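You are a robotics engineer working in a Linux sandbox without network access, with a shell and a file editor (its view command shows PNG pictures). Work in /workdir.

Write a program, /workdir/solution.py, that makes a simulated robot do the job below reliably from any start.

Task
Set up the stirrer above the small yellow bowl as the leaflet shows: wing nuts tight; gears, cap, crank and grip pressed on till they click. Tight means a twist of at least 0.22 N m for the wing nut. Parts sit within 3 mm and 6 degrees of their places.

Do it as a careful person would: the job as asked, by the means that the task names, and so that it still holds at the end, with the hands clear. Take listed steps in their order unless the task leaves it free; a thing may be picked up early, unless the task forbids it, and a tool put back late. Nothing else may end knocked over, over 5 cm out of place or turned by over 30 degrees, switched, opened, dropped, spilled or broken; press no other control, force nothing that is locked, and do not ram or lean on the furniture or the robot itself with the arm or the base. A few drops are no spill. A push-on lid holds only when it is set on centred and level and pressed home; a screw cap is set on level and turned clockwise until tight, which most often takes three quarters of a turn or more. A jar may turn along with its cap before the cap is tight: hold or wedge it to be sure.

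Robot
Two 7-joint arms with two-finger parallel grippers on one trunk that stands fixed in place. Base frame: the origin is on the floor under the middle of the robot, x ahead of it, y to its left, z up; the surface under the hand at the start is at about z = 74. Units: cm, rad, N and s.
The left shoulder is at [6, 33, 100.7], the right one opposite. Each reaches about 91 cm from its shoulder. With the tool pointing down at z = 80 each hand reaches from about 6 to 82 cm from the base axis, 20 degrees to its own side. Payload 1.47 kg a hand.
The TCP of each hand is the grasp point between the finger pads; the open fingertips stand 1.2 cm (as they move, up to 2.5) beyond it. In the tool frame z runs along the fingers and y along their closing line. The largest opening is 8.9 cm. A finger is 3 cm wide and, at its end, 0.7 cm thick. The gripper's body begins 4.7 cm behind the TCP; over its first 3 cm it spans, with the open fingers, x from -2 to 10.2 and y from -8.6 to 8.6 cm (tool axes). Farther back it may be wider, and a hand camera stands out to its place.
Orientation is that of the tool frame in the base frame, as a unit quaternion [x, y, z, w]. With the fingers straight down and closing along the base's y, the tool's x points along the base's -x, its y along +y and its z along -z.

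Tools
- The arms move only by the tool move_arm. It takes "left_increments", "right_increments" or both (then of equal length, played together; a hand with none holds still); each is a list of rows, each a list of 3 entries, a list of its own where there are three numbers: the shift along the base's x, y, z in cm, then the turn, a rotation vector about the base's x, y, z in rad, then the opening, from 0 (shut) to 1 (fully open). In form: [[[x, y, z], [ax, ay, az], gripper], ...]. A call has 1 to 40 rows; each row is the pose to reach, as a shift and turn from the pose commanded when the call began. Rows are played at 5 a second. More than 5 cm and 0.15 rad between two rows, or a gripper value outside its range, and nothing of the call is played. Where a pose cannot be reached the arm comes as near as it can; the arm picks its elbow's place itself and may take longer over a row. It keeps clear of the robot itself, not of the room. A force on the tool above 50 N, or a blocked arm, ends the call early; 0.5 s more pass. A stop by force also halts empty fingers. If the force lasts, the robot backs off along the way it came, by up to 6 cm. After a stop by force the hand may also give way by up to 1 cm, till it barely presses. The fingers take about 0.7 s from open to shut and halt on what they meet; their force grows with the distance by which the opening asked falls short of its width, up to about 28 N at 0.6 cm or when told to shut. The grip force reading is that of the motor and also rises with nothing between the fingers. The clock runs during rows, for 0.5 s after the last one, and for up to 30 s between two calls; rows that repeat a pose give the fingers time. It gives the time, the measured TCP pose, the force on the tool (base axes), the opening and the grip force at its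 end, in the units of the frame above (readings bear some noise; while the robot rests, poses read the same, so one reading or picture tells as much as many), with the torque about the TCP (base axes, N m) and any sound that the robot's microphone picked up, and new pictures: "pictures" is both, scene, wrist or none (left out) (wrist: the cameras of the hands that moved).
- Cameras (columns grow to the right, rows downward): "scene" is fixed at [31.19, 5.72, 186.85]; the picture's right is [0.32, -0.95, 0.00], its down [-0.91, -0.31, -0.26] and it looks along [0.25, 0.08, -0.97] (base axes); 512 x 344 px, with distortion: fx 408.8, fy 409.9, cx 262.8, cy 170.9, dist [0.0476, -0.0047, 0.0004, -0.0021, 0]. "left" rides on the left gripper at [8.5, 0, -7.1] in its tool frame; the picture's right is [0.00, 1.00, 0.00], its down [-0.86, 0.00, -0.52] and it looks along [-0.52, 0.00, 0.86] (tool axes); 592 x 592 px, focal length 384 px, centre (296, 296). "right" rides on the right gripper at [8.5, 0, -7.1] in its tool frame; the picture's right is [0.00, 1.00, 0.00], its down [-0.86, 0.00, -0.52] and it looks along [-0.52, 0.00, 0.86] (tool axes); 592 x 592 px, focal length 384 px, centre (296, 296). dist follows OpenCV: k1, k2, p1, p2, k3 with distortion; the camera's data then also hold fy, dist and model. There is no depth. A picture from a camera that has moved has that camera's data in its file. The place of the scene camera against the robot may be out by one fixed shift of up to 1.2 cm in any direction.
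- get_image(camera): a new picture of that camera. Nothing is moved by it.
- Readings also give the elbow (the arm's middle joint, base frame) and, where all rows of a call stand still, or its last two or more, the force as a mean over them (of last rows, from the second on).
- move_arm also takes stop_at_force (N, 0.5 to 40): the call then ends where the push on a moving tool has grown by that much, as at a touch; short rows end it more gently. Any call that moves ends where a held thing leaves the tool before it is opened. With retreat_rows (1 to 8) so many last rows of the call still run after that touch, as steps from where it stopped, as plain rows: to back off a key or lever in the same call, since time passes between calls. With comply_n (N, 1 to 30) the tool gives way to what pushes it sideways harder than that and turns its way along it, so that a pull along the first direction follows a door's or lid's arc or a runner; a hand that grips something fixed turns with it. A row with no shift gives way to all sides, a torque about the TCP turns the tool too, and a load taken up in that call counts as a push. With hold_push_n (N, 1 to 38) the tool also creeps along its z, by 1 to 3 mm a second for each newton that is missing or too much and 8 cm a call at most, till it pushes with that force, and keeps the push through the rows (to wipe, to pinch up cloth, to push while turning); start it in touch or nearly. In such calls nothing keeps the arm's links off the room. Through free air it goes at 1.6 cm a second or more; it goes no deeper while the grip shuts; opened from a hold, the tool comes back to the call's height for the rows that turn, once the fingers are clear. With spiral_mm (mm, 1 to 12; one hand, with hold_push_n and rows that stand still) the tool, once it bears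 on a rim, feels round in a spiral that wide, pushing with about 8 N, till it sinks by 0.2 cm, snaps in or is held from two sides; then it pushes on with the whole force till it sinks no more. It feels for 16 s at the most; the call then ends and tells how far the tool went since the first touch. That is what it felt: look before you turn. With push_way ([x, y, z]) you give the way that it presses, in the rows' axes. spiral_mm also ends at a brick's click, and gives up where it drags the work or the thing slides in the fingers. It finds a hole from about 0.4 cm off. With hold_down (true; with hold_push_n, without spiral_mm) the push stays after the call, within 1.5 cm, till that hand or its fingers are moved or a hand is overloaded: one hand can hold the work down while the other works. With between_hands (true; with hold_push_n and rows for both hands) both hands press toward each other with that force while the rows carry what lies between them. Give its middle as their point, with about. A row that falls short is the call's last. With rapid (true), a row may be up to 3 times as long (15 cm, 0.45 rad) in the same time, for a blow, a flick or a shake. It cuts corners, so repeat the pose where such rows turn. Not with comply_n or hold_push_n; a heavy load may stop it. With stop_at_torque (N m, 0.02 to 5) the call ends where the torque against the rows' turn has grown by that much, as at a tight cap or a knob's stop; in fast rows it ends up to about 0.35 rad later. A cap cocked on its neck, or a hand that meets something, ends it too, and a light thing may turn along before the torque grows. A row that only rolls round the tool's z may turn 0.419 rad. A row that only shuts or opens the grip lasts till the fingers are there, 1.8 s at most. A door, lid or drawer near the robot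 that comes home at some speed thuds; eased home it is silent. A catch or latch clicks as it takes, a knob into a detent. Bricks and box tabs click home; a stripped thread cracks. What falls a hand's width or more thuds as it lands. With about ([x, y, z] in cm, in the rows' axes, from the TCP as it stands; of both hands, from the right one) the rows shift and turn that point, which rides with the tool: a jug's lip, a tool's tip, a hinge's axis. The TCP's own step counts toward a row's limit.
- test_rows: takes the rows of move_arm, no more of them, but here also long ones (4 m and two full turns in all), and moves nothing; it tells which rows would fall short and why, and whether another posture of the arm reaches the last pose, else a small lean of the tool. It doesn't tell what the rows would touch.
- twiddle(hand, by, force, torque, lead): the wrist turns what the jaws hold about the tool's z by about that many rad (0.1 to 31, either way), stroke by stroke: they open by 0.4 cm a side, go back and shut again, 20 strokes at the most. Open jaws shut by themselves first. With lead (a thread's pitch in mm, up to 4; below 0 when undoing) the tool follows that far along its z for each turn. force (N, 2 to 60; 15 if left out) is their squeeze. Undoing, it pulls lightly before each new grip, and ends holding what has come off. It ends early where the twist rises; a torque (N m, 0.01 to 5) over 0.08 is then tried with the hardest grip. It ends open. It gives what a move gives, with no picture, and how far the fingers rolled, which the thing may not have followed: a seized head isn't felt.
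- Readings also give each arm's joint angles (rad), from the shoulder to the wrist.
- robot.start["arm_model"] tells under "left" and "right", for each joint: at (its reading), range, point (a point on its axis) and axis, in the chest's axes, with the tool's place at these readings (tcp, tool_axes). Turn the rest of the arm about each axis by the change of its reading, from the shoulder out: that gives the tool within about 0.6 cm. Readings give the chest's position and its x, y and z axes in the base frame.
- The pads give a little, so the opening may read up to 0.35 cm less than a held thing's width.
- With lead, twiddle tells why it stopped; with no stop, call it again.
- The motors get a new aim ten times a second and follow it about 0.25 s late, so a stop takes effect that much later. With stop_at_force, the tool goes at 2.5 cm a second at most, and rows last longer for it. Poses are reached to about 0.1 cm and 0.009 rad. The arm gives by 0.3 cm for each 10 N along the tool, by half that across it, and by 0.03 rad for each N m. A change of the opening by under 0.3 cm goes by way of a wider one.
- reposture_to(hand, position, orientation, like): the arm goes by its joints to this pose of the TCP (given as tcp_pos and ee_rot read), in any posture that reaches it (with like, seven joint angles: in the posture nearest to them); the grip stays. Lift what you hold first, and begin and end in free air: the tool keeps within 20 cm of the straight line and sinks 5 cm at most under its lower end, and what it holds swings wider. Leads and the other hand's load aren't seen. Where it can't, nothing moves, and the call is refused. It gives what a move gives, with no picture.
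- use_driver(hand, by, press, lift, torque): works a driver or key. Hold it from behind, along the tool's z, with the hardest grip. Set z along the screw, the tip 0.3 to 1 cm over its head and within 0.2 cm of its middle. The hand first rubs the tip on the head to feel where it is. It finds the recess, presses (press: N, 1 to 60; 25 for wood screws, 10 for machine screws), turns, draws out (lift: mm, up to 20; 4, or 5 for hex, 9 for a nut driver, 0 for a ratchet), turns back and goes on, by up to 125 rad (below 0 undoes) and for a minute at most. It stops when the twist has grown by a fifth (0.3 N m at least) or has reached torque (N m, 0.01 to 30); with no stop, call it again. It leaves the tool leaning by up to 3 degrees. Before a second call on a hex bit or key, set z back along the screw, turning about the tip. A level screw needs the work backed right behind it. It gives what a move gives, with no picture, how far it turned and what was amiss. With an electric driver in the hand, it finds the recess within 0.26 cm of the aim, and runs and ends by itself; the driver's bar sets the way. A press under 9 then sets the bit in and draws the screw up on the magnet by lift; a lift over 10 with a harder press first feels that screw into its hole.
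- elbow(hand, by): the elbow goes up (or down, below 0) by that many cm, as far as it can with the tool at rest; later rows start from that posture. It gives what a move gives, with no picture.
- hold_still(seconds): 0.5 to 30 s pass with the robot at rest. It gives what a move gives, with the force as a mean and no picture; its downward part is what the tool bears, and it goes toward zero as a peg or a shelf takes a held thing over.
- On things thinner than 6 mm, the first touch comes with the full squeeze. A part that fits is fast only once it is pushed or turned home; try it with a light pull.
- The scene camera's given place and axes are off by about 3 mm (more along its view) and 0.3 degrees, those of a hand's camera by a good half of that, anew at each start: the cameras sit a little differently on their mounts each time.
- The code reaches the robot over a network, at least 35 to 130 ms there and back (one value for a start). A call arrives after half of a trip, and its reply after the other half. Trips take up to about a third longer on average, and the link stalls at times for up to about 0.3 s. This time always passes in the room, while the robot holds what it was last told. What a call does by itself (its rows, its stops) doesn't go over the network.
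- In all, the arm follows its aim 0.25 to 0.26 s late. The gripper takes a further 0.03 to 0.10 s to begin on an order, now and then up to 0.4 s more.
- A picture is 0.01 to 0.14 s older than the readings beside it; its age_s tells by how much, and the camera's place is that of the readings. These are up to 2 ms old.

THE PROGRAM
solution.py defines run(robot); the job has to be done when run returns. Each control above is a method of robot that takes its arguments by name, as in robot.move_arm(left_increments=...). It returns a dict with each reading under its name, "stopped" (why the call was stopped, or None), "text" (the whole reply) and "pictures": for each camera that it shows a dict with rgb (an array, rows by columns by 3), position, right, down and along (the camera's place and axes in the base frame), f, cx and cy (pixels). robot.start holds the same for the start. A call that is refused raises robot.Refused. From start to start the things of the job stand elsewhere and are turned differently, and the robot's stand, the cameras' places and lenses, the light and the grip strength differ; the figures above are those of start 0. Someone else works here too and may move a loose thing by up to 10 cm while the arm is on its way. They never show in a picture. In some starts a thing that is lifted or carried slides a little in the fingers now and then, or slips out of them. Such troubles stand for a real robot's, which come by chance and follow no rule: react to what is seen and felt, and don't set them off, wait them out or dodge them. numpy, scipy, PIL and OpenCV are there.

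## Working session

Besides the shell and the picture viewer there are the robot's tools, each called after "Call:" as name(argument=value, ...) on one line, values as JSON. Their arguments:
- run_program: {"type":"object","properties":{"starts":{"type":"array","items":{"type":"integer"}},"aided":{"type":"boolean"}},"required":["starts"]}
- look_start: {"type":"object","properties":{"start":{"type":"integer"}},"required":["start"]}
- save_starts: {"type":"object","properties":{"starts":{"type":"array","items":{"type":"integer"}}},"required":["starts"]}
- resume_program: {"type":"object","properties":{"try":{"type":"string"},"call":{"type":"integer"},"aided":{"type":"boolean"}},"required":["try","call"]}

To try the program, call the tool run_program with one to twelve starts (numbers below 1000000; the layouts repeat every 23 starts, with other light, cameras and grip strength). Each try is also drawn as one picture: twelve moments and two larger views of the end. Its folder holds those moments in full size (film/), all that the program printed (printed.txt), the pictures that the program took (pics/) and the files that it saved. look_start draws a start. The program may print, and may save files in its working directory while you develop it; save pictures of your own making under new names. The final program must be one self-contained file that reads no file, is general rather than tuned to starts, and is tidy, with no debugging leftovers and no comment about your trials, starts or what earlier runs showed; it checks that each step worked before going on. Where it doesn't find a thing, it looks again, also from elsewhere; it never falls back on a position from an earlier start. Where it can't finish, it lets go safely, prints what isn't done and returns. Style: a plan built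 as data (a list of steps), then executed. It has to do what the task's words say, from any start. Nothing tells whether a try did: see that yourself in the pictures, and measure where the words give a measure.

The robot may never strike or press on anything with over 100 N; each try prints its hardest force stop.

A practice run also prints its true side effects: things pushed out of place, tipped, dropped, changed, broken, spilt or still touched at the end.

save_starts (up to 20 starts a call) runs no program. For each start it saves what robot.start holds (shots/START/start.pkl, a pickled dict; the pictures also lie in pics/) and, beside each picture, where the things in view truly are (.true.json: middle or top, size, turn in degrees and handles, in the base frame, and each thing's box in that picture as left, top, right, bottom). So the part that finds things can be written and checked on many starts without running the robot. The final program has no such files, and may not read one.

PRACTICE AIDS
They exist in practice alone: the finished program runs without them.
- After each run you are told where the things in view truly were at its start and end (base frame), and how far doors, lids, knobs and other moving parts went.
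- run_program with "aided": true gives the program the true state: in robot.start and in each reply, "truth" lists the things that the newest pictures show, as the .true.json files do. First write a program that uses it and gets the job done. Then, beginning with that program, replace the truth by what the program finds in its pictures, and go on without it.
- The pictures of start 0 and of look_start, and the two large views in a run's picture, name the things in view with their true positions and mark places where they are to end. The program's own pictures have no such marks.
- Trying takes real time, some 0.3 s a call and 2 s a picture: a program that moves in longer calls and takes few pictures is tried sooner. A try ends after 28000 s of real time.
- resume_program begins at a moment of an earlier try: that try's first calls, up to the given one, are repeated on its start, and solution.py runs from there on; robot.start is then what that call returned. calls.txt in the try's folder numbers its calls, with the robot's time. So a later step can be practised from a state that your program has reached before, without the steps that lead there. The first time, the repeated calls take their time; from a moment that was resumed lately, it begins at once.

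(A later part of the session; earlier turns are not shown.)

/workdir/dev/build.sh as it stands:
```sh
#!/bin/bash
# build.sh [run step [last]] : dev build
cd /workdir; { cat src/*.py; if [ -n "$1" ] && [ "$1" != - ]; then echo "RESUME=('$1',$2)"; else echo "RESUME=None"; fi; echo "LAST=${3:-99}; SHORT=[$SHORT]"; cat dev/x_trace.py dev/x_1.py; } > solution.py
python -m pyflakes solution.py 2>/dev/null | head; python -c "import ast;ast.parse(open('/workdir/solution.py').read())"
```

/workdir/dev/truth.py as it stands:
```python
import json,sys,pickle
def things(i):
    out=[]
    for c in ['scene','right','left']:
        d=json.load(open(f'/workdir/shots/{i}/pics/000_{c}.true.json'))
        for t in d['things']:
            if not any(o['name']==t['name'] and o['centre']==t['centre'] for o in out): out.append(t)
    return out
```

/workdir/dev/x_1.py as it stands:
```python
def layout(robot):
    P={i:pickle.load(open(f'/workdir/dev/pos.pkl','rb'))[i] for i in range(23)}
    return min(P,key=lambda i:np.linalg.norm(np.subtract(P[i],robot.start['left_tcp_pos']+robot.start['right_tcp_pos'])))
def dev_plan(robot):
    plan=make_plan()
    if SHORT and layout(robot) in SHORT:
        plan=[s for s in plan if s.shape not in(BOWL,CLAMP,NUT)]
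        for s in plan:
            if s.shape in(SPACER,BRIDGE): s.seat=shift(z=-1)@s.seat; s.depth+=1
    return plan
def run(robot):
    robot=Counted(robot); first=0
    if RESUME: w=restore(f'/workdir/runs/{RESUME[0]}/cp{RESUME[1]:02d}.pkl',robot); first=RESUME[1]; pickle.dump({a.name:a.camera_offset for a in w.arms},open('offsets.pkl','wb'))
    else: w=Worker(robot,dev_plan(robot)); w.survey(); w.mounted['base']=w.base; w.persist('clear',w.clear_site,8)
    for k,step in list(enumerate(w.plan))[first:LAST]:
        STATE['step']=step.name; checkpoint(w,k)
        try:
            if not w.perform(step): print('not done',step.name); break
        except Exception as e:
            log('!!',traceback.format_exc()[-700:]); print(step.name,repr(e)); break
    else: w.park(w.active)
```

```bash
cd /workdir; sed -n 300,600p src/70_work.py
```

```text
        for other in self.things:
            carrier = other
            while carrier and carrier is not thing:
                carrier = carrier.carrier
            if carrier:
                other.pose = change @ other.pose

    def find_base_again(self):
        """Looks for the stirrer round where it stood."""
        before = self.base.pose
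        views = self.two_looks(before[:3, 3])
        if not views or all(map(self.follow_stirrer, views)):
            return
        others = [thing for thing in self.things if thing not in self.mounted.values()]
        pose = find_large(BASE, views, before[:2, 3], (14, 14), others).pose
        self.move_along(self.base, pose @ turn(Z * np.pi * (pose[:3, 0] @ before[:3, 0] < 0)))
        if not all(map(self.follow_stirrer, views)):
            self.move_along(self.base, before)

    def bring(self, arm, place):
        """Carries what the hand holds to above a place, high enough to see past it if it can, and looks there."""
        reach = reach_place(arm, place, arm.width, arm.grasp, self.obstacles())
        if not reach:
            raise Trouble("the place is out of reach")
        poses = [raised(reach.hover, height) for height in (0, 3, 8)]
        postures, within = arm.chain.solve(poses, near=reach.joints)
        target = apply(place.pose, circle(0.5, place.depth + arm.held.shape.points[:, 2].min()))
        for k, pose in enumerate(poses):
            back = arm.grasp @ inverse(pose)
            eye, points = apply(arm.grasp, MOUNT[:3, 3]), apply(back, target)
            within[k] &= not any(solid.hides(eye, points, 0.2).any() for solid in arm.held.shape.solids)
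        arm.shunned.append(reach.pose)
        self.travel(arm, poses[within.argmax()], postures[within.argmax()])
        arm.shunned.pop()
        view = arm.picture()
        self.follow_slide(arm, view)
        return reach, view

    def let_go(self, arm, opening, height):
        arm.held = None
        arm.set_width(opening)
        back = arm.pose @ shift(z=-4.5)
        arm.glide(back, pace=1.2, rest=0)
        arm.glide(raised(back, height), opening=FULL_WIDTH)

    def put_down(self, arm, place):
        part = arm.held
        reach, _ = self.bring(arm, place)
        goal = raised(place.pose @ reach.spin @ arm.grasp, place.drop)
        arm.glide(raised(goal, 1.2))
        arm.check_way()
        arm.glide(raised(goal, -0.3), pace=0.2, stop_at_force=3)
        self.trace("down", part, None, place.pose @ reach.spin)
        self.let_go(arm, reach.opening, 4)
        part.pose = place.pose @ reach.spin
        if not place.steady:
            self.forget(part)

    def sink(self, arm, seat, level):
        """Lowers the held part to a level above its seat, unless it bears on something; whether it is there freely."""
        start, torque = arm.held.pose[2, 3] - seat[2, 3], arm.torque
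        slow = np.linspace(min(start, level + 0.8), level, 7)[1:]
        levels = [*np.linspace(start, slow[0], int(abs(start - slow[0]) / 2) + 2)[1:], *slow[1:]]
        arm.play([np.r_[0, 0, height - start, 0, 0, 0] for height in levels], stop_at_force=5)
        self.trace("sunk", arm.held, None, seat)
        return arm.held.pose[2, 3] - seat[2, 3] < level + 0.22 and (
            level < 0 or np.linalg.norm((arm.torque - torque)[:2]) < 0.15)

    def wiggle(self, arm, radius):
        """Rubs the held part round in a small circle, bearing lightly, so that it can slip over an edge."""
        ring = [np.r_[radius * math.cos(a), radius * math.sin(a), -0.14, 0, 0, 0] for a in np.arange(10) * 0.7]
        arm.play(ring + [np.r_[0, 0, -0.14, 0, 0, 0]])
        self.trace(f"wiggle {radius}", arm.held)

    def slide_on(self, arm, step, seat):
        """Lowers the held part over the edges on its way, toward its seat; whether it gets there."""
        edges = [step.depth - 0.4] + [step.depth - THREAD_LENGTH - 0.4] * (step.carrier == "base")
        for level in [edge for edge in edges if edge > step.stop + 0.2] + [step.stop - 0.05]:
            radii = [0.13, 0.2, 0.3]
            while not self.sink(arm, seat, level) and not arm.snapped:
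                if arm.slipped or not radii:
                    return False
                if arm.held.pose[2, 3] - seat[2, 3] < step.enough:
                    return True
                if step.finish == "press":
                    radii.pop(0)
                    arm.play(STILL * 2, hold_push_n=9, spiral_mm=4, push_way=DOWNWARD)
                    self.trace("spiral", arm.held, None, seat)
                    if arm.snapped:
                        return True
                else:
                    self.wiggle(arm, radii.pop(0))
        return not arm.slipped

    def press(self, arm, seat):
        """Pushes the held part down, harder and harder, till it snaps home; whether it does."""
        for force in (10, 16, 22, 28):
            if not arm.snapped and not arm.slipped:
                arm.play(STILL * 6, hold_push_n=force, push_way=DOWNWARD)
                self.trace(f"pressed {force}", arm.held, None, seat)
        return arm.snapped

    def screw(self, arm, seat):
        """Turns the nut down in half turns, about the axis that the hand feels, till the twist says that it is tight."""
        nut, height = arm.held, THREAD_START
        axis = frame(np.r_[nut.pose[:2, 3], seat[2, 3]], seat[:3, :3])
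        for _ in range(22):
            stroke = np.clip(2.0 - arm.chain.roll_sense * arm.joints[6], 0.2, np.pi)
            poses = [axis @ turn(-Z * angle) @ inverse(axis) @ arm.pose for angle in np.linspace(0, stroke, 24)[1:]]
            arm.follow(poses, hold_push_n=3, stop_at_torque=NUT_TORQUE)
            self.trace("stroke", nut, None, axis)
            if arm.stopped and "torque" in arm.stopped and nut.pose[2, 3] < seat[2, 3] + 0.25:
                return True
            yielded = (arm.pose - poses[-1])[:3, 3] + GIVE * arm.force
            axis = frame(yielded * (0.4, 0.4, 0) * (stroke > 2)) @ axis
            height = max(height - THREAD_PITCH * stroke / (2 * np.pi), 0)
            arm.held = None
            arm.set_width(5.6)
            nut.pose = nearest_spin(raised(axis, height), nut.pose)
            tool = nearest_spin(nut.pose @ grasp_on(NUT.holds[0], 0), arm.pose)
            arm.follow([tool @ turn(-Z * angle) for angle in [*np.linspace(0, np.pi, 9), np.pi, np.pi]],
                       [5.6] * 10 + [0], rapid=True)
            arm.held, arm.grasp = nut, inverse(nut.pose) @ arm.pose
        return False

    def set_on(self, arm, step):
        """Carries the held part to its place and slides it on; returns the Reach, the seat and whether it is on."""
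        carrier = self.mounted[step.carrier]
        reach, view = self.bring(arm, self.place_for(step))
        if not self.follow_stirrer(view):
            self.find_base_again()
            reach, view = self.bring(arm, self.place_for(step))
        self.refit_carrier(carrier, view)
        seat = carrier.pose @ step.seat @ reach.spin
        arm.aim(raised(seat @ arm.grasp, step.depth + 0.4))
        self.trace("above", arm.held, None, raised(seat, step.depth + 0.4))
        return reach, seat, not arm.slipped and self.slide_on(arm, step, seat)

    def draw_off(self, arm, step, seat):
        """Lifts the held part off its place again; whether it comes."""
        arm.glide(raised(arm.pose, seat[2, 3] + step.depth + 1.5 - arm.held.pose[2, 3]), pace=0.5, stop_at_force=7)
        return not arm.stopped

    def mount(self, arm, step):
        part, arm.snapped = arm.held, False
        for _ in range(2):
            reach, seat, on = self.set_on(arm, step)
            if on or arm.slipped or not self.draw_off(arm, step, seat):
                break
            arm.shunned.append(reach.pose)
        else:
            raise Trouble(f"the {step.name} does not go on")
        fast = step.finish == "set" or not arm.slipped and {"press": self.press, "screw": self.screw}[step.finish](arm, seat)
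        self.let_go(arm, reach.opening, max(step.depth - 2, 3))
        self.confirm(arm, step, part, fast)

    def glances(self, arm, spot):
        """Pictures of a spot: from where the hand is, if it points down, and then from two sides."""
        if steepness(arm.pose) < 0.85:
            yield arm.picture()
        for more in 0, 1.6:
            view = self.look(arm, spot, 24, yaw_of(arm.pose @ DOWN) + more, -0.3)
            if view:
                yield view

    def seen_at(self, step, part, seat, views):
        """A part as some views show it at its seat, or caught on the way there."""
        others, play, fits = self.others(part), 0.3 if step.shape is BOWL else 0.1, []
        for height in 0, 1.2, max(step.depth - THREAD_LENGTH, 0.5), step.depth:
            seen = Thing(step.shape, raised(seat, height))
            fit([seen], views, others, (8, 6, 4, 3, 2, 2), [stiffness((play, play, 0.1, 0.02, 0.02, 0.2))])
            seen.pose = seen.pose if step.shape.period else nearest_spin(seen.pose, seat)
            seen.merit = match(seen, views, others) + 0.1 * (height == 0)
            fits.append(seen)
        return max(fits, key=lambda seen: seen.merit)

    def confirm(self, arm, step, part, fast):
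        """Looks whether a part sits in its place, and notes it as mounted or as loose."""
        carrier, views, seen = self.mounted[step.carrier], [], None
        for view in self.glances(arm, part.heart):
            views.append(view)
            self.follow_stirrer(view)
            seat = carrier.pose @ step.seat
            seat = nearest_spin(seat, part.pose) if step.finish == "screw" else seat
            seen = self.seen_at(step, part, seat, views)
            self.trace("mounted", seen, view, seat)
            error = difference(seen.pose, seat)
            seated = seen.merit > 0.45 and max(np.linalg.norm(error[:2]), abs(error[2]), 3 * np.linalg.norm(error[3:5])) < 0.23
            if fast and (seated or step.finish != "set"):
                part.pose = moved(seat, error * (1, 1, 0, 0, 0, 1) * seated)
                part.carrier, self.mounted[step.name] = carrier, part
                for thing in carrier, part:
                    if thing.shape.tips:
                        self.refit_carrier(thing, view)
                return
        if seen and seen.merit > 0.5:
            part.pose = seen.pose
        else:
            self.forget(part)
        raise Trouble(f"the {step.name} is not home")

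    def free_hands(self):
        """Puts down whatever a hand still holds after a trouble, or looks for what it has lost."""
        arm = self.active
        part = arm.held
        if arm.slipped:
            arm.held = None
            arm.glide(raised(arm.pose, 4), opening=FULL_WIDTH)
            self.forget(part)
        elif part:
            self.lift(arm)
            around = self.obstacles()
            for drop, rest in itertools.product((0, 0.6, 1.5), part.shape.rests):
                for stop in itertools.islice(self.resting_places(part, rest), 16):
                    stop.drop = drop
                    if reach_place(arm, stop, arm.width, arm.grasp, around):
                        return self.put_down(arm, stop)
            raise Trouble(f"there is no place for the {part.shape.name}")

    def advance(self, step):
        """Mounts a step's part, or does the next thing that is needed for that."""
        if not self.loose(step.shape):
            self.search_table(step.shape)
        place, parts = self.place_for(step), self.loose(step.shape)
        if not parts:
            raise Trouble(f"no {step.shape.name} is in sight")
        seat = cKDTree(apply(place.pose, step.shape.cloud))
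        blockers = [other for other in self.loose() if other not in parts and seat.query(other.cloud)[0].min() < 0.7]
        free = [part for part in parts if not any(self.lying_on(part))]
        if blockers or not free:
            return self.move_aside(blockers[0] if blockers else next(self.lying_on(parts[0])))
        routes = []
        for part in free:
            around = self.obstacles(part)
            routes.append((*self.route(part, step, around, around), part))
        cost, pick, part = min(routes, key=lambda route: route[0])
        if not pick:
            return self.move_aside(part)
        self.trace(f"route {cost:.1f}", part, pick=pick, direct=True)
        self.take(pick, part)
        self.mount(pick.arm, step)

    def persist(self, name, action, tries):
        """Repeats an action, with free hands, till it tells that its work is done; whether it is."""
        for _ in range(tries):
            try:
                self.free_hands()
                if action():
                    return True
            except (Trouble, self.robot.Refused) as trouble:
                print(f"{name}: {trouble}")
                self.trace(f"!! {trouble}")
        return False

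    def clear_site(self):
        """Moves one part that lies where the stirrer goes or would be shut in by it; whether none is left."""
        stirrer = cKDTree(Obstacles(self.planned(step.name) for step in self.plan).cloud)
        for part in self.loose():
            if not self.next_step(part.shape):
                continue
            site = Obstacles(self.site(self.next_step(part.shape)))
            if part.shape is not BOWL and self.cleared.count(part) < 2 and (
                    stirrer.query(part.cloud)[0].min() < 1.0
                    or not any(pick.cost < 2.5 for pick in picks(self.arms, part, site))):
                self.cleared.append(part)
                self.move_aside(part)
                return False
        return True

    def perform(self, step):
        """Works at a step till it is done; whether it is."""
        return self.persist(step.name, lambda: self.advance(step) or step.name in self.mounted, 16)
```

```bash
cd /workdir; cat dev/t_plan.py dev/base.py dev/load.py dev/lg.sh dev/t_det.py; ls pics/det*.pkl | wc -l; ls -la pics/det0.pkl
```

```text
exec(open('/workdir/dev/base.py').read())
import time
OUT=[]
def g(self,goal,*a,opening=None,**k):
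    q,ok=self.chain.solve(goal,near=self.joints); self.joints=q[0]; self.pose=goal; self.stopped=None
    if opening: self.width=opening
    if not ok[0]: OUT.append('!glide')
def sw(self,goal,joints): self.pose,self.joints,self.stopped=goal,joints,None
def swp(self,P): self.pose,self.joints,self.stopped=self.chain.forward(P[-1:])[0][0],P[-1],None
Arm.glide=g; Arm.swing=sw; Arm.sweep=swp
def take(w,pick,part):
    a=pick.arm; part.pose=levelled(part)@pick.reach.spin; a.shunned.append(pick.reach.pose)
    w.travel(a,pick.reach.hover,pick.reach.joints); a.width=pick.hold.width; a.shunned.pop()
    a.held,a.grasp=part,pick.grasp; a.glide(pick.reach.pose); part.pose=a.pose@inverse(a.grasp); w.lift(a)
    OUT.append(f'[{part.shape.name[:3]}{part.shape.holds.index(pick.hold)}{a.name[0]} {steepness(pick.reach.pose):.1f}c{pick.cost:.1f}')
def put(w,a,place,tag='*'):
    part=a.held; reach=reach_place(a,place,a.width,a.grasp,w.obstacles())
    if not reach: raise Trouble('out of reach')
    w.travel(a,reach.hover,reach.joints); a.held=None; a.glide(raised(reach.pose@shift(z=-4.5),max(place.depth-2,3)),opening=8.88)
    part.pose=place.pose; OUT.append(f'/{steepness(reach.pose):.1f}c{reach.cost:.1f}{tag}'+(str(place.pose[:2,3].round().astype(int)) if tag else '')+']'); return part
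def mount(w,a,step):
    part=put(w,a,w.place_for(step),''); part.carrier=w.mounted[step.carrier]; w.mounted[step.name]=part
Worker.take=take; Worker.put_down=put; Worker.mount=mount
Room.search_table=lambda w,s:None
def setup(i):
    robot=types.SimpleNamespace(start=pickle.load(open(f'/workdir/shots/{i}/start.pkl','rb')))
    w=Worker(robot,make_plan()); w.things=[Thing(SH[n],p) for n,p in pickle.load(open(f'/workdir/pics/det{i}.pkl','rb'))]
    w.base,w.leaflet=w.things[:2]
    if w.base.pose[1,0]<0: w.base.pose=w.base.pose@turn(Z*np.pi)
    w.chart_table([v for v in survey(i)[0] if v.tag=='s']); w.mounted['base']=w.base; w.active=w.right
    for a in w.arms: a.glide(raised(a.pose,5))
    return w
if __name__=='__main__':
  for i in map(int,sys.argv[1:]):
    w=setup(i); s=f'{i}:'; T0=time.time()
    for step in w.plan:
        t0=time.time(); OUT.clear()
        for _ in range(6):
            try:
                if step is w.plan[0] and not w.clear_site(): continue
                w.advance(step)
            except Trouble as e: OUT.append(f'!!{e}'); w.left.held=w.right.held=None; break
            if step.name in w.mounted: break
        if step.name not in w.mounted:
            part=(w.loose(step.shape) or [Thing(step.shape,np.eye(4))])[0]; part.pose=w.place_for(step).pose; OUT.append('!!FAIL')
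            part.carrier=w.mounted[step.carrier]; w.mounted[step.name]=part
        o=''.join(OUT); dt=time.time()-t0
        if '!' in o or '*' in o or dt>8 or max(map(float,re.findall(r'c(\d+\.\d)',o)))>1: s+=f' {o}{dt:.0f}s'
    print(s,f'total {time.time()-T0:.0f}s',flush=True)
import sys,pickle,glob,types
sys.path.insert(0,'/workdir/dev')
for f in sorted(glob.glob('/workdir/src/*.py')): exec(compile(open(f).read(),f,'exec'))
from camtools import montage
np.set_printoptions(precision=3,suppress=True,linewidth=160)
def fake_arm(name='left'): return types.SimpleNamespace(name=name,width=8.88,camera_error=np.eye(4),tint=(0.2,-0.33),camera_offset=np.zeros(3))
def draw(view,things,scale=3,crop=None,others=()):
    im=cv2.resize(view.rgb.astype(np.uint8),None,fx=scale,fy=scale,interpolation=cv2.INTER_CUBIC)
    allp=[]
    for t in things:
        p,n=outline(t,view,others); uv=(view.project(p)+.5)*scale-.5; allp.append(uv)
        for u,v in uv: cv2.circle(im,(int(round(u)),int(round(v))),0 if scale<3 else 1,(0,255,0),-1)
    if crop:
        a=np.vstack(allp); c=((a.min(0)+a.max(0))/2).astype(int) if len(a) else np.array([296*scale]*2)
        im=cv2.copyMakeBorder(im,crop,crop,crop,crop,0)[c[1]+crop//2:c[1]+crop+crop//2,c[0]+crop//2:c[0]+crop+crop//2]
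    return im[::-1,::-1]
def numfit(make,p0,sig,views,arm,cal=True,reaches=(6,6,4,4,3,3,2,2,2,1.5,1.5)):
    """make(p)->things; numeric fit of params and camera."""
    p=np.array(p0,float); sig=np.array(sig,float); n=len(p)
    for reach in reaches:
        T=make(p); Ts=[make(p+1e-2*np.eye(n)[i]) for i in range(n)]
        H=np.diag(np.r_[1/sig**2,[1/.17**2]*3,[1/.003**2]*3]) ; g=np.zeros(n+6)
        ce=difference(arm.camera_error,np.eye(4)); g[:n]=-(p-p0)/sig**2; g[n:]=-np.diag(H)[n:]*ce
        if not cal: H[n:,n:]+=np.eye(6)*1e14
        tot=[]
        for v in views:
            for k,t in enumerate(T):
                O=T+getattr(v,'others',[]); P,N=outline(t,v,O)
                if len(P)<6: continue
                off,w,_,Jc=edge_equations(P,N,v,reach)
                V=apply(t.pose,np.vstack([s.src for s in t.shape.solids]+t.shape.rims)); uv=v.project(V)
                own=np.concatenate([[i]*len(s) for i,s in enumerate([s.src for s in t.shape.solids]+t.shape.rims)])
                d,idx=cKDTree(V).query(P,k=2); wt=d[:,::-1]/(d.sum(1,keepdims=True)+1e-9)
                J=np.zeros((len(P),n))
                for i in range(n):
                    t2=Ts[i][k]; dv=(v.project(apply(t2.pose,np.vstack([s.src for s in t2.shape.solids]+t2.shape.rims)))-uv)/1e-2
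                    J[:,i]=((dv[idx]*wt[...,None]).sum(1)*N).sum(1)
                J=np.c_[J,Jc]; H+=J.T@(J*w[:,None]); g+=J.T@(w*off); tot.append(np.c_[off,w])
        d=np.linalg.solve(H,g); p+=d[:n]; arm.camera_error=moved(arm.camera_error,d[n:])
    tot=np.vstack(tot); print('rms',np.sqrt((tot[:,0]**2*tot[:,1]).sum()/tot[:,1].sum()),'w',tot[:,1].mean(),'cam',difference(arm.camera_error,np.eye(4))*[1,1,1,57.3,57.3,57.3])
    return p,np.sqrt(np.diag(np.linalg.inv(H)))[:n]
_oi=Solid.__init__
def _ni(self,*g):
    _oi(self,*g); self.src=np.vstack(g)
Solid.__init__=_ni
import os,json,re
@functools.lru_cache(None)
def offsets(path):
    d=os.path.dirname(path)
    if os.path.exists(d+'/offsets.pkl'): return pickle.load(open(d+'/offsets.pkl','rb'))
    st=pickle.load(open('/workdir/shots/%s/start.pkl'%d.split('start')[1],'rb'))
    return {n:Arm(types.SimpleNamespace(start=st),n).camera_offset for n in('left','right')}
def load_views(path):
    arms={}
    out=[]
    for p in pickle.load(open(path,'rb')):
        a=arms.setdefault(p['hand'],fake_arm(p['hand'])); a.camera_offset=p['offset'] if 'offset' in p else offsets(path)[p['hand']]; a.width=p.get('width',8.88)
        v=View(p,a); v.tag=p['tag']; out.append(v)
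    return out,arms
def ortho(view,z,x0,x1,y0,y1,s=8,grid=None):
    Xg,Yg=np.meshgrid(np.arange(x1,x0,-1/s),np.arange(y1,y0,-1/s),indexing='ij')
    im=view.sample(view.rgb,view.project(np.stack([Xg,Yg,np.full_like(Xg,z)],-1))).clip(0,255).astype(np.uint8)
    if grid:
        for x in range(int(np.ceil(x0/grid))*grid,int(x1)+1,grid):
            r=int((x1-x)*s); cv2.line(im,(0,r),(8,r),(0,255,0)); cv2.putText(im,str(x),(10,r+4),0,.4,(0,255,0))
        for y in range(int(np.ceil(y0/grid))*grid,int(y1)+1,grid):
            c=int((y1-y)*s); cv2.line(im,(c,0),(c,8),(0,255,0)); cv2.putText(im,str(y),(c-8,20),0,.4,(0,255,0))
    return im
def survey(i): return load_views(sorted(glob.glob(f'/workdir/runs/0??_start{i}/views.pkl'))[0])
SH={s.name:s for s in (BASE,RACK,STRIP,LEAFLET,BOWL,BRIDGE)+LOOSE}
SH.update({'tips '+n:s.tips for n,s in SH.items() if s.tips}); Arm.trace=Room.trace=lambda *a,**k:None
def shots(run):
    S=pickle.load(open(f'/workdir/runs/{run}/shots.pkl','rb')); arms={}; V={}
    for s in S:
        a=arms.setdefault(s['hand'],fake_arm(s['hand'])); a.width=s['width']; a.camera_error=s['err']; a.tint=s['tint']; a.camera_offset=offsets(f'/workdir/runs/{run}/x')[s['hand']]
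        if s['n'] not in V: V[s['n']]=View(dict(s['cam'],rgb=cv2.imread(f'/workdir/runs/{run}/v{s["n"]:03d}.png')[...,::-1]),a)
        s['view']=V[s['n']]; s['thing']=Thing(SH[s['shape']],s['pose'])
    return S,arms
exec(open('/workdir/dev/base.py').read())
import io
os.chdir('/tmp'); RESUME=None
exec(open('/workdir/dev/x_trace.py').read()); Room.trace=lambda *a,**k:None
import __main__
def cp(run,k): return restore(f'/workdir/runs/{run}/cp{k:02d}.pkl',None)
print=_print
#!/bin/bash
# lg.sh run from to [grep -v pattern]
awk -v a=$2 -v b=$3 '$1>=a && $1<=b' /workdir/runs/$1/log.txt | grep -vE "${4:-^$}" | grep -vE '~ row [0-9]+ : force \| $' | sed -E 's/ +/ /g; s/-0\.0+([] ])/0\1/g; s/([[ ])0\.0+([] ])/\10\2/g; s/([[ ])0\.0+([] ])/\10\2/g; s/([[ -])0\.([0-9])/\1.\2/g; s/the readings are.*//; s/stopped \(.*//; s/direct=//; s/ j7.*//; s/^ //' | { [ -n "$TQ" ] && cat || sed -E 's/ T\[[^]]*\]//'; } | cut -c1-130
exec(open('/workdir/dev/base.py').read())
from truth import things as truth
import time
NM={'stirrer base':BASE,'small folding bowl':BOWL,'stirrer bridge':BRIDGE,'long pillar':PILLAR,'short spacer':SPACER,'rim clamp':CLAMP,'wing nut':NUT,'beater gear':GEAR,'spindle cap':CAP,'red beater':RED,'white beater':WHITE,'stirrer crank':CRANK,'crank grip':GRIP}
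def centre(t): P=t.shape.points; return apply(t.pose,(P.min(0)+P.max(0))/2)
def detect(i,V,A):
    robot=types.SimpleNamespace(start=pickle.load(open(f'/workdir/shots/{i}/start.pkl','rb')))
    w=Worker(robot,make_plan()); it=iter(V); w.look=lambda *a,**k:next(it,None)
    for a in w.arms: a.glide=lambda *a,**k:None
    w.arms=[A['left'],A['right']]
    for a in w.arms: a.glide=lambda *a,**k:None; a.pose=np.eye(4)
    w.survey(); return w
if __name__=='__main__':
  for i in map(int,sys.argv[1:]):
    V,A=survey(i); V=[v for v in V if v.tag=='s']; t0=time.time()
    T=detect(i,V,A).things; b=T[0].pose[:2,3]
    s=f'{i} {time.time()-t0:.0f}s n={len(T)} '+' '.join(f'{t.shape.name[:2]}{100*t.merit:.0f}'+(f'L{np.degrees(np.arccos(min(t.pose[2,2],1))):.0f}' if t.pose[2,2]<.8 else '') for t in T if t.shape in LOOSE and (t.merit<.55 or t.pose[2,2]<.8 and not(t.shape in(RED,WHITE) and abs(t.pose[2,2]-.08)<.01)))
    E=[]
    for g in truth(i):
        if g['name'] not in NM: continue
        c=[centre(t)-g['centre'] for t in T if t.shape is NM[g['name']]]
        e=min(c,key=np.linalg.norm) if c else np.ones(3)*99
        if np.linalg.norm(e)>.27: s+=f' !{g["name"]}{e.round(2)}'
    print(s,flush=True)
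    pickle.dump([(t.shape.name,t.pose) for t in T],open(f'/workdir/pics/det{i}.pkl','wb'))
22
-rw-r--r-- 1 agent agent 3683 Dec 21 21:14 pics/det0.pkl
```

```bash
cd /workdir; export OMP_NUM_THREADS=1 OPENBLAS_NUM_THREADS=1; ls pics/det*.pkl | tr '\n' ' '; (timeout 500 python dev/t_plan.py 4 7 > /tmp/p1.txt 2>&1 &) ; timeout 500 python dev/t_plan.py 8 18 > /tmp/p2.txt 2>&1; sleep 5; cat /tmp/p1.txt /tmp/p2.txt
```

```text
pics/det0.pkl pics/det1.pkl pics/det10.pkl pics/det11.pkl pics/det12.pkl pics/det13.pkl pics/det14.pkl pics/det15.pkl pics/det16.pkl pics/det17.pkl pics/det18.pkl pics/det19.pkl pics/det2.pkl pics/det20.pkl pics/det21.pkl pics/det3.pkl pics/det4.pkl pics/det5.pkl pics/det6.pkl pics/det7.pkl pics/det8.pkl pics/det9.pkl 4: [bow1l 0.6c1.5/0.6c1.5]5s [whi0l 0.2c0.2/1.2c1.7]2s [red1l 0.5c1.4/1.5c3.5]3s total 22s
7: [bow1l 0.6c1.5/0.6c1.5]3s [whi0l 0.2c0.5/1.2c1.7]2s !glide[red0l 0.9c2.2/0.6c0.5]3s total 18s
8: [bow1l 0.6c1.5/0.6c1.5]4s [win0r 0.4c0.2/0.4c0.2*[44 -9]][win0l 0.0c0.1/0.0c0.0]2s [whi2l 0.4c1.0/0.3c0.2*[32 66]][whi0l 0.7c0.8/0.8c0.7]5s [red3l 0.3c1.3/0.3c0.5*[35 60]][red0l 0.7c0.6/0.8c0.8]5s total 27s
18: !!there is no way to take the crank!!FAIL3s [win0l 0.4c0.5/0.4c0.3*[47 -6]][win0l 0.0c0.1/0.0c0.1]1s [whi0l 0.2c0.3/1.3c2.0]2s [red0l 0.4c1.0/0.4c0.5*[50 57]][red0l 0.5c0.5/1.0c1.2]5s !!there is no way to take the crank!!FAIL2s total 20s
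```

```bash
cd /workdir; export OMP_NUM_THREADS=1 OPENBLAS_NUM_THREADS=1; SHORT=4,7,15,19,10,11,13,14 dev/build.sh; (nice -n 19 python dev/t_plan.py 0 1 2 3 5 6 9 10 11 12 13 14 15 16 17 19 20 21 > /tmp/p1.txt 2>&1 &)
```

```text
(no output)
```

Call:
run_program(starts=[4,7,15,19,10,11,13,14,8,16], aided=true)

```text
start 4: the program ran to its end; ended at 480 s after 266 calls; force stops 0; side effects: none; picture: runs/019_start4/film.png
truly, at the start (base frame, cm): stirrer base middle [44.0, 10.5, 81.7], turned -90.0 degrees; small folding bowl middle [35.1, 46.8, 78.1], turned 65.0 degrees; stirrer bridge middle [28.9, 15.9, 74.6], turned -97.0 degrees; red beater middle [63.2, 36.1, 75.8], turned -123.0 degrees; long pillar middle [34.7, -45.7, 78.1], turned 46.0 degrees; rim clamp middle [40.6, -18.9, 74.5], turned -126.0 degrees; short spacer middle [56.8, 7.9, 75.1], turned 133.0 degrees; white beater middle [63.2, 25.2, 75.7], turned -38.0 degrees; long pillar middle [36.0, -30.2, 78.1], turned 77.0 degrees; rim clamp middle [52.6, -39.1, 74.5], turned -51.0 degrees; short spacer middle [46.5, -11.4, 75.1], turned 82.0 degrees; wing nut middle [57.0, -21.6, 75.1], turned 21.0 degrees; beater gear middle [31.3, -14.0, 75.0], turned 100.0 degrees; beater gear middle [31.2, -23.0, 75.0], turned 170.0 degrees; spindle cap middle [67.0, -19.2, 74.7], turned -141.0 degrees; stirrer crank middle [41.8, -27.6, 75.6], turned 138.0 degrees
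truly, at the end (base frame, cm): stirrer base middle [44.0, 10.4, 81.7], turned -90.0 degrees; small folding bowl middle [35.1, 46.8, 78.1], turned 65.0 degrees; stirrer bridge middle [44.0, 10.5, 86.3], turned -90.0 degrees; red beater middle [43.9, 8.5, 84.7], turned 87.0 degrees; long pillar middle [44.0, -2.4, 79.5], turned 111.0 degrees; rim clamp middle [40.6, -18.9, 74.5], turned -126.0 degrees; white beater middle [44.0, 13.4, 83.4], turned -160.0 degrees; long pillar middle [44.2, 23.3, 79.5], turned -155.0 degrees; rim clamp middle [52.6, -39.1, 74.5], turned -51.0 degrees; short spacer middle [43.9, -2.3, 84.6], turned 80.0 degrees; wing nut middle [28.0, -5.1, 75.1], turned 1.0 degrees; wing nut middle [57.0, -21.6, 75.1], turned 21.0 degrees; beater gear middle [44.0, 13.4, 89.3], turned 147.0 degrees; beater gear middle [44.2, 6.7, 89.9], turned -163.0 degrees; spindle cap middle [44.0, 13.4, 91.1], turned -154.0 degrees; stirrer crank middle [44.6, 3.4, 92.0], turned -82.0 degrees
not done grip

start 7: the program ran to its end; ended at 544 s after 314 calls; force stops 0; side effects: none; picture: runs/019_start7/film.png
truly, at the start (base frame, cm): stirrer base middle [49.5, 15.7, 81.7], turned -87.0 degrees; small folding bowl middle [39.9, 48.5, 78.1], turned -1.0 degrees; stirrer bridge middle [33.2, 14.3, 74.6], turned -103.0 degrees; red beater middle [59.8, 58.6, 75.7], turned -59.0 degrees; long pillar middle [64.1, 12.1, 78.1], turned 70.0 degrees; rim clamp middle [62.4, 28.3, 74.5], turned -28.0 degrees; short spacer middle [65.5, -13.9, 75.1], turned -37.0 degrees; white beater middle [64.0, 44.4, 75.7], turned 33.0 degrees; long pillar middle [62.1, 0.4, 78.1], turned 85.0 degrees; rim clamp middle [33.3, -33.6, 74.5], turned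 168.0 degrees; short spacer middle [44.1, -5.3, 75.1], turned 130.0 degrees; wing nut middle [64.7, -4.0, 75.1], turned 1.0 degrees; wing nut middle [44.4, -15.1, 75.1], turned -63.0 degrees; beater gear middle [41.1, -24.0, 75.0], turned 18.0 degrees; beater gear middle [31.9, -19.0, 75.0], turned -4.0 degrees; spindle cap middle [36.0, -12.6, 74.7], turned 120.0 degrees
truly, at the end (base frame, cm): stirrer base middle [49.5, 15.7, 81.7], turned -87.0 degrees; small folding bowl middle [39.9, 48.5, 78.1], turned -1.0 degrees; stirrer bridge middle [49.6, 15.7, 86.3], turned 93.0 degrees; long pillar middle [48.8, 28.5, 79.5], turned 82.0 degrees; rim clamp middle [62.4, 28.3, 74.5], turned -28.0 degrees; white beater middle [49.4, 18.4, 83.4], turned -22.0 degrees; long pillar middle [50.2, 2.9, 79.5], turned 74.0 degrees; rim clamp middle [33.3, -33.6, 74.5], turned 168.0 degrees; wing nut middle [44.4, -15.1, 75.1], turned -63.0 degrees; beater gear middle [49.7, 12.9, 89.3], turned 65.0 degrees; beater gear middle [49.4, 18.4, 89.3], turned 28.0 degrees; spindle cap middle [49.4, 18.4, 91.1], turned 162.0 degrees; stirrer crank middle [50.0, 10.5, 92.5], turned -84.0 degrees; crank grip middle [50.2, 7.9, 94.6], turned -116.0 degrees

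start 15: the simulator could not run this start; take another

start 19: the simulator could not run this start; take another

start 10: the program ran to its end; ended at 611 s after 327 calls; force stops 0; side effects: none; picture: runs/019_start10/film.png
truly, at the start (base frame, cm): stirrer base middle [50.3, 17.1, 81.7], turned -86.0 degrees; small folding bowl middle [41.3, 53.2, 78.1], turned 92.0 degrees; stirrer bridge middle [36.3, 17.9, 74.6], turned -89.0 degrees; red beater middle [30.0, 37.8, 75.7], turned -19.0 degrees; long pillar middle [30.7, -22.4, 78.1], turned -166.0 degrees; rim clamp middle [27.8, -4.9, 74.5], turned 78.0 degrees; short spacer middle [49.7, -14.7, 75.1], turned -85.0 degrees; white beater middle [64.0, 52.5, 75.7], turned -149.0 degrees; long pillar middle [74.3, -16.6, 78.1], turned -145.0 degrees; rim clamp middle [43.9, -2.2, 74.5], turned 155.0 degrees; short spacer middle [42.4, -28.1, 75.1], turned -36.0 degrees; wing nut middle [37.1, -31.9, 75.1], turned 151.0 degrees; wing nut middle [44.9, -9.2, 75.1], turned 147.0 degrees; beater gear middle [30.4, -13.9, 75.0], turned 131.0 degrees; beater gear middle [49.0, -32.8, 75.0], turned 84.0 degrees; spindle cap middle [50.5, -4.7, 74.7], turned -23.0 degrees
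truly, at the end (base frame, cm): stirrer base middle [50.3, 17.1, 81.7], turned -86.0 degrees; small folding bowl middle [41.3, 53.2, 78.1], turned 92.0 degrees; stirrer bridge middle [50.3, 17.2, 86.3], turned -86.0 degrees; long pillar middle [49.4, 29.9, 79.5], turned -129.0 degrees; rim clamp middle [27.8, -4.9, 74.5], turned 78.0 degrees; white beater middle [50.1, 20.0, 83.4], turned -81.0 degrees; long pillar middle [51.3, 4.3, 79.5], turned -85.0 degrees; rim clamp middle [43.9, -2.2, 74.5], turned 155.0 degrees; wing nut middle [37.1, -31.9, 75.1], turned 151.0 degrees; wing nut middle [44.9, -9.2, 75.1], turned 147.0 degrees; beater gear middle [50.1, 20.0, 89.3], turned -111.0 degrees; beater gear middle [50.6, 14.4, 89.3], turned 109.0 degrees; spindle cap middle [50.1, 20.0, 91.1], turned 3.0 degrees; stirrer crank middle [50.7, 12.0, 92.5], turned -87.0 degrees; crank grip middle [50.9, 9.4, 94.6], turned 55.0 degrees

start 11: the simulator could not run this start; take another

start 13: the program ran to its end; ended at 486 s after 276 calls; force stops 0; side effects: none; picture: runs/019_start13/film.png
truly, at the start (base frame, cm): stirrer base middle [52.9, 30.4, 81.7], turned -93.0 degrees; small folding bowl middle [40.7, 62.4, 78.1], turned 72.0 degrees; stirrer bridge middle [36.7, 31.4, 74.6], turned -89.0 degrees; red beater middle [65.0, 49.9, 75.7], turned -21.0 degrees; long pillar middle [30.1, -6.2, 78.1], turned -176.0 degrees; rim clamp middle [44.4, -20.5, 74.5], turned 66.0 degrees; short spacer middle [64.8, -4.5, 75.1], turned 173.0 degrees; white beater middle [67.3, 36.8, 75.7], turned 139.0 degrees; long pillar middle [42.5, 0.4, 78.1], turned -140.0 degrees; rim clamp middle [46.7, -10.0, 74.5], turned 11.0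 degrees; short spacer middle [33.6, -13.0, 75.1], turned -90.0 degrees; wing nut middle [38.9, -4.9, 75.1], turned -31.0 degrees; wing nut middle [71.0, -13.0, 75.1], turned -159.0 degrees; beater gear middle [50.4, 6.7, 75.0], turned -134.0 degrees; beater gear middle [54.6, -22.0, 75.0], turned -156.0 degrees; spindle cap middle [51.5, 12.8, 74.7], turned 166.0 degrees
truly, at the end (base frame, cm): stirrer base middle [52.9, 30.4, 81.7], turned -93.0 degrees; small folding bowl middle [40.7, 62.4, 78.1], turned 72.0 degrees; stirrer bridge middle [53.0, 30.5, 86.3], turned -93.0 degrees; red beater middle [52.9, 27.7, 83.9], turned 42.0 degrees; long pillar middle [52.3, 17.6, 79.5], turned -138.0 degrees; rim clamp middle [44.4, -20.5, 74.5], turned 66.0 degrees; short spacer middle [52.3, 17.6, 84.6], turned -179.0 degrees; white beater middle [53.2, 33.3, 83.4], turned -99.0 degrees; long pillar middle [53.6, 43.3, 79.5], turned -97.0 degrees; rim clamp middle [46.7, -10.0, 74.5], turned 11.0 degrees; wing nut middle [38.9, -4.9, 75.1], turned -31.0 degrees; wing nut middle [71.0, -13.0, 75.1], turned -159.0 degrees; beater gear middle [53.2, 33.3, 89.3], turned -137.0 degrees; beater gear middle [52.9, 27.7, 89.3], turned -113.0 degrees; spindle cap middle [53.2, 33.3, 91.1], turned -105.0 degrees; stirrer crank middle [52.8, 25.4, 92.5], turned -92.0 degrees

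start 14: the simulator could not run this start; take another

start 8: the simulator could not run this start; take another

start 16: the simulator could not run this start; take another
```

```bash
cd /workdir; ls -d runs/019*; for r in runs/019*; do echo $r $(ls $r | wc -l) $(tail -1 $r/log.txt 2>/dev/null | cut -c1-100); done; cat /tmp/p1.txt; free -m
```

```text
runs/019_start10
runs/019_start11
runs/019_start13
runs/019_start14
runs/019_start15
runs/019_start16
runs/019_start19
runs/019_start4
runs/019_start7
runs/019_start8
runs/019_start10 82 606 carrier tips d[0.00 0.00 0.00][0.0 0.0 0.0] edge 0.00 #57
runs/019_start11 76 606 carrier tips d[0.00 0.00 0.00][0.0 0.0 0.0] edge 0.00 #55
runs/019_start13 76 482 carrier tips d[0.00 0.00 0.00][0.0 0.0 0.0] edge 0.00 #54
runs/019_start14 73 649 pressed 28 cap d[0.82 -0.11 -0.08][0.8 -0.5 -0.1] w 1.59 F[-8.3 1.7 22.9] T[0.06 0.39 0.02]
runs/019_start15 90 652 anchor grip d[-0.00 -0.01 0.00][-0.0 0.0 0.0] edge 0.65 col 0.69 #69
runs/019_start16 58 617 stroke wing nut d[0.03 0.00 0.29][-0.2 -0.2 77.7] w 1.68 F[-0.6 -0.2 3.2] T[-0.06 0.09 0.04
runs/019_start19 98 703 search 20
runs/019_start4 73 480 !! there is no way to take the grip
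runs/019_start7 75 540 carrier tips d[0.00 0.00 0.00][0.0 0.0 0.0] edge 0.00 #53
runs/019_start8 59 633 stroke wing nut d[0.03 -0.04 0.11][-0.2 -0.3 -99.8] w 1.79 F[-0.5 -0.9 2.4] T[0.01 0.02 0.0
0: !!there is no way to take the white beater!!FAIL6s !!there is no way to take the wing nut!!FAIL2s [win0r 0.0c0.0/0.0c0.1*[50  0]][win0l 0.0c0.1/0.0c0.2]1s !!there is no way to take the white beater!!FAIL4s [cra1r 0.1c0.2/0.1c0.1*[47 -3]][cra1l 0.2c0.3/0.2c0.2]2s total 30s
1: [bow1l 0.6c1.6/0.6c1.5]3s !glide[pil0l 0.4c0.6/0.4c0.3]2s [win0l 0.0c1.1/0.0c0.1]1s [whi0l 0.6c0.7/1.0c1.2]3s [red2l 0.4c1.0/0.4c0.5*[44 36]][red0l 0.5c0.6/1.0c1.2]7s total 25s
2: [bow1l 0.6c1.5/0.6c1.5]4s [whi2l 0.4c0.9/0.3c0.4*[35 63]][whi0l 0.7c0.6/0.8c0.8]6s total 30s
3: !!there is no way to take the red beater!!FAIL21s [red2l 0.6c1.9/0.3c0.2*[35 69]][pil0l 0.0c0.1/0.0c0.1]23s [whi0l 0.9c1.2/0.6c0.4]8s [red0l 0.7c0.7/0.8c0.8]13s [cra1l 1.1c1.9/1.1c1.8*[32 -3]][cra0l 0.2c0.4/0.2c0.3]17s total 122s
5: [bow0l 0.6c1.6/0.6c1.5]10s [win0l 0.4c0.2/0.4c0.3*[41 -9]][win0l 0.0c0.0/0.0c0.0]2s [whi0l 0.5c0.4/1.0c1.1]3s [red1l 0.3c0.8/1.3c1.9]2s [cra3l 0.3c1.9!glide/1.3c3.7*[32 63]][cra0l 0.5c0.4/0.4c0.3]5s total 42s
6: [bow1l 0.6c1.5/0.6c1.6]5s [whi0l 0.2c0.1/0.3c0.3*[38 63]][bri4l 0.2c0.5/0.2c0.1]5s [red1l 0.3c1.0/1.5c3.4]5s total 29s
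9: !!there is no way to take the white beater!!FAIL6s !!there is no way to take the white beater!!FAIL6s [red0l 0.5c0.9/1.0c1.2]4s [cra1r 0.2c0.2/0.3c0.2*[ 48 -11]][cra0l 0.2c0.2/0.2c0.2]2s total 29s
10: [bow1l 0.6c1.5/0.6c1.5]3s [cra3r 0.3c0.9/1.4c2.3*[40 -8]][cra0l 0.2c0.2/0.0c0.1]4s total 24s
11: [bow1l 0.6c1.5/0.6c1.5]5s [win0l 0.2c0.1/0.2c0.1*[32  6]][win0l 0.0c0.0/0.0c0.0]2s [red0l 0.6c2.0/0.2c0.3*[35 63]][whi1l 0.5c2.1/1.5c4.1]9s total 35s
12: !!there is no way to take the wing nut!!FAIL3s !!there is no way to take the wing nut!!FAIL1s !!there is no way to take the wing nut!!FAIL1s [whi3l 0.0c1.1/0.0c0.2*[38 54]][whi0l 0.7c0.6/0.8c0.8]5s [cra1l 0.1c1.1/0.4c0.3]1s total 23s
13: [bow1l 0.6c1.6/0.6c1.5]3s [win0r 0.0c0.1!glide/0.0c0.4]0s [whi3l 0.0c1.1/0.0c0.1*[35 60]][whi0l 0.7c0.5/0.8c0.8]4s [red1l 0.3c1.1/1.3c1.9]2s [cra0r 0.6c0.6/0.6c1.0*[35 -6]][cra0l 0.2c0.3/0.2c0.2]3s total 23s
14: [bow0l 0.6c1.5/0.6c1.5]4s [spa0r 0.8c1.7/0.8c0.8]2s [whi0l 0.3c0.7/1.5c2.5]3s [cra3r 0.3c1.1!glide/1.3c3.5*[33 -8]][cra0l 0.5c0.4/0.4c0.4]3s total 25s
15: [bow1l 0.6c1.5/0.6c1.5]3s [win0r 0.4c0.3/0.4c0.2*[ 38 -12]][win0l 0.0c0.1/0.0c0.0]2s [whi3l 0.0c1.1/0.0c0.1*[44 57]][whi0l 0.5c0.3/1.0c1.2]4s [red0l 0.4c0.6/0.4c0.5*[44 57]][red0l 0.5c0.3/1.0c1.2]5s [cra1r 0.1c0.5/0.1c0.2*[44 -6]][cra1l 0.2c0.3/0.2c0.2]3s total 25s
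16: [bow1l 0.6c1.6/0.6c1.5]3s [bri2l 0.2c0.4/0.2c0.1]13s [whi1l 0.3c0.9/1.2c1.7]4s [red2l 0.5c1.5/0.0c0.1*[41 57]][red0l 0.7c0.5/0.8c0.8]8s total 40s
17: [bow1l 0.6c1.5/0.6c1.5]4s [pil0r 0.3c0.2/1.2c1.8]2s [whi0l 0.3c0.3/1.5c2.7]2s [red0l 0.5c0.4/1.0c1.2]3s total 23s
19: [bow1l 0.6c1.5/0.6c1.5]3s [whi0l 0.5c0.7/1.0c1.2]3s [red3l 0.3c2.0/0.0c0.2*[35 66]][red0l 0.7c0.6/0.8c0.8]7s total 27s
20: [rim1l 0.0c0.2/0.0c0.1*[37 -9]][bow0l 0.6c1.6/0.6c1.5]6s [whi0l 0.3c0.1/0.3c0.3*[38 57]][bri4l 0.2c0.6/0.2c0.1]6s total 31s
21: !!there is no way to take the red beater!!FAIL9s [whi0l 0.1c0.1/0.0c0.1*[44 69]][bri4l 0.2c0.6/0.2c0.1]6s [whi0l 0.5c0.3/1.0c1.2]3s !!there is no way to take the red beater!!FAIL6s [cra2r 0.2c1.0!glide/1.2c2.0*[33 -7]]!!there is no way to take the crank!!FAIL2s total 45s
               total        used        free      shared  buff/cache   available
Mem:            3987         369        3262          13         589        3617
Swap:              0           0           0
```

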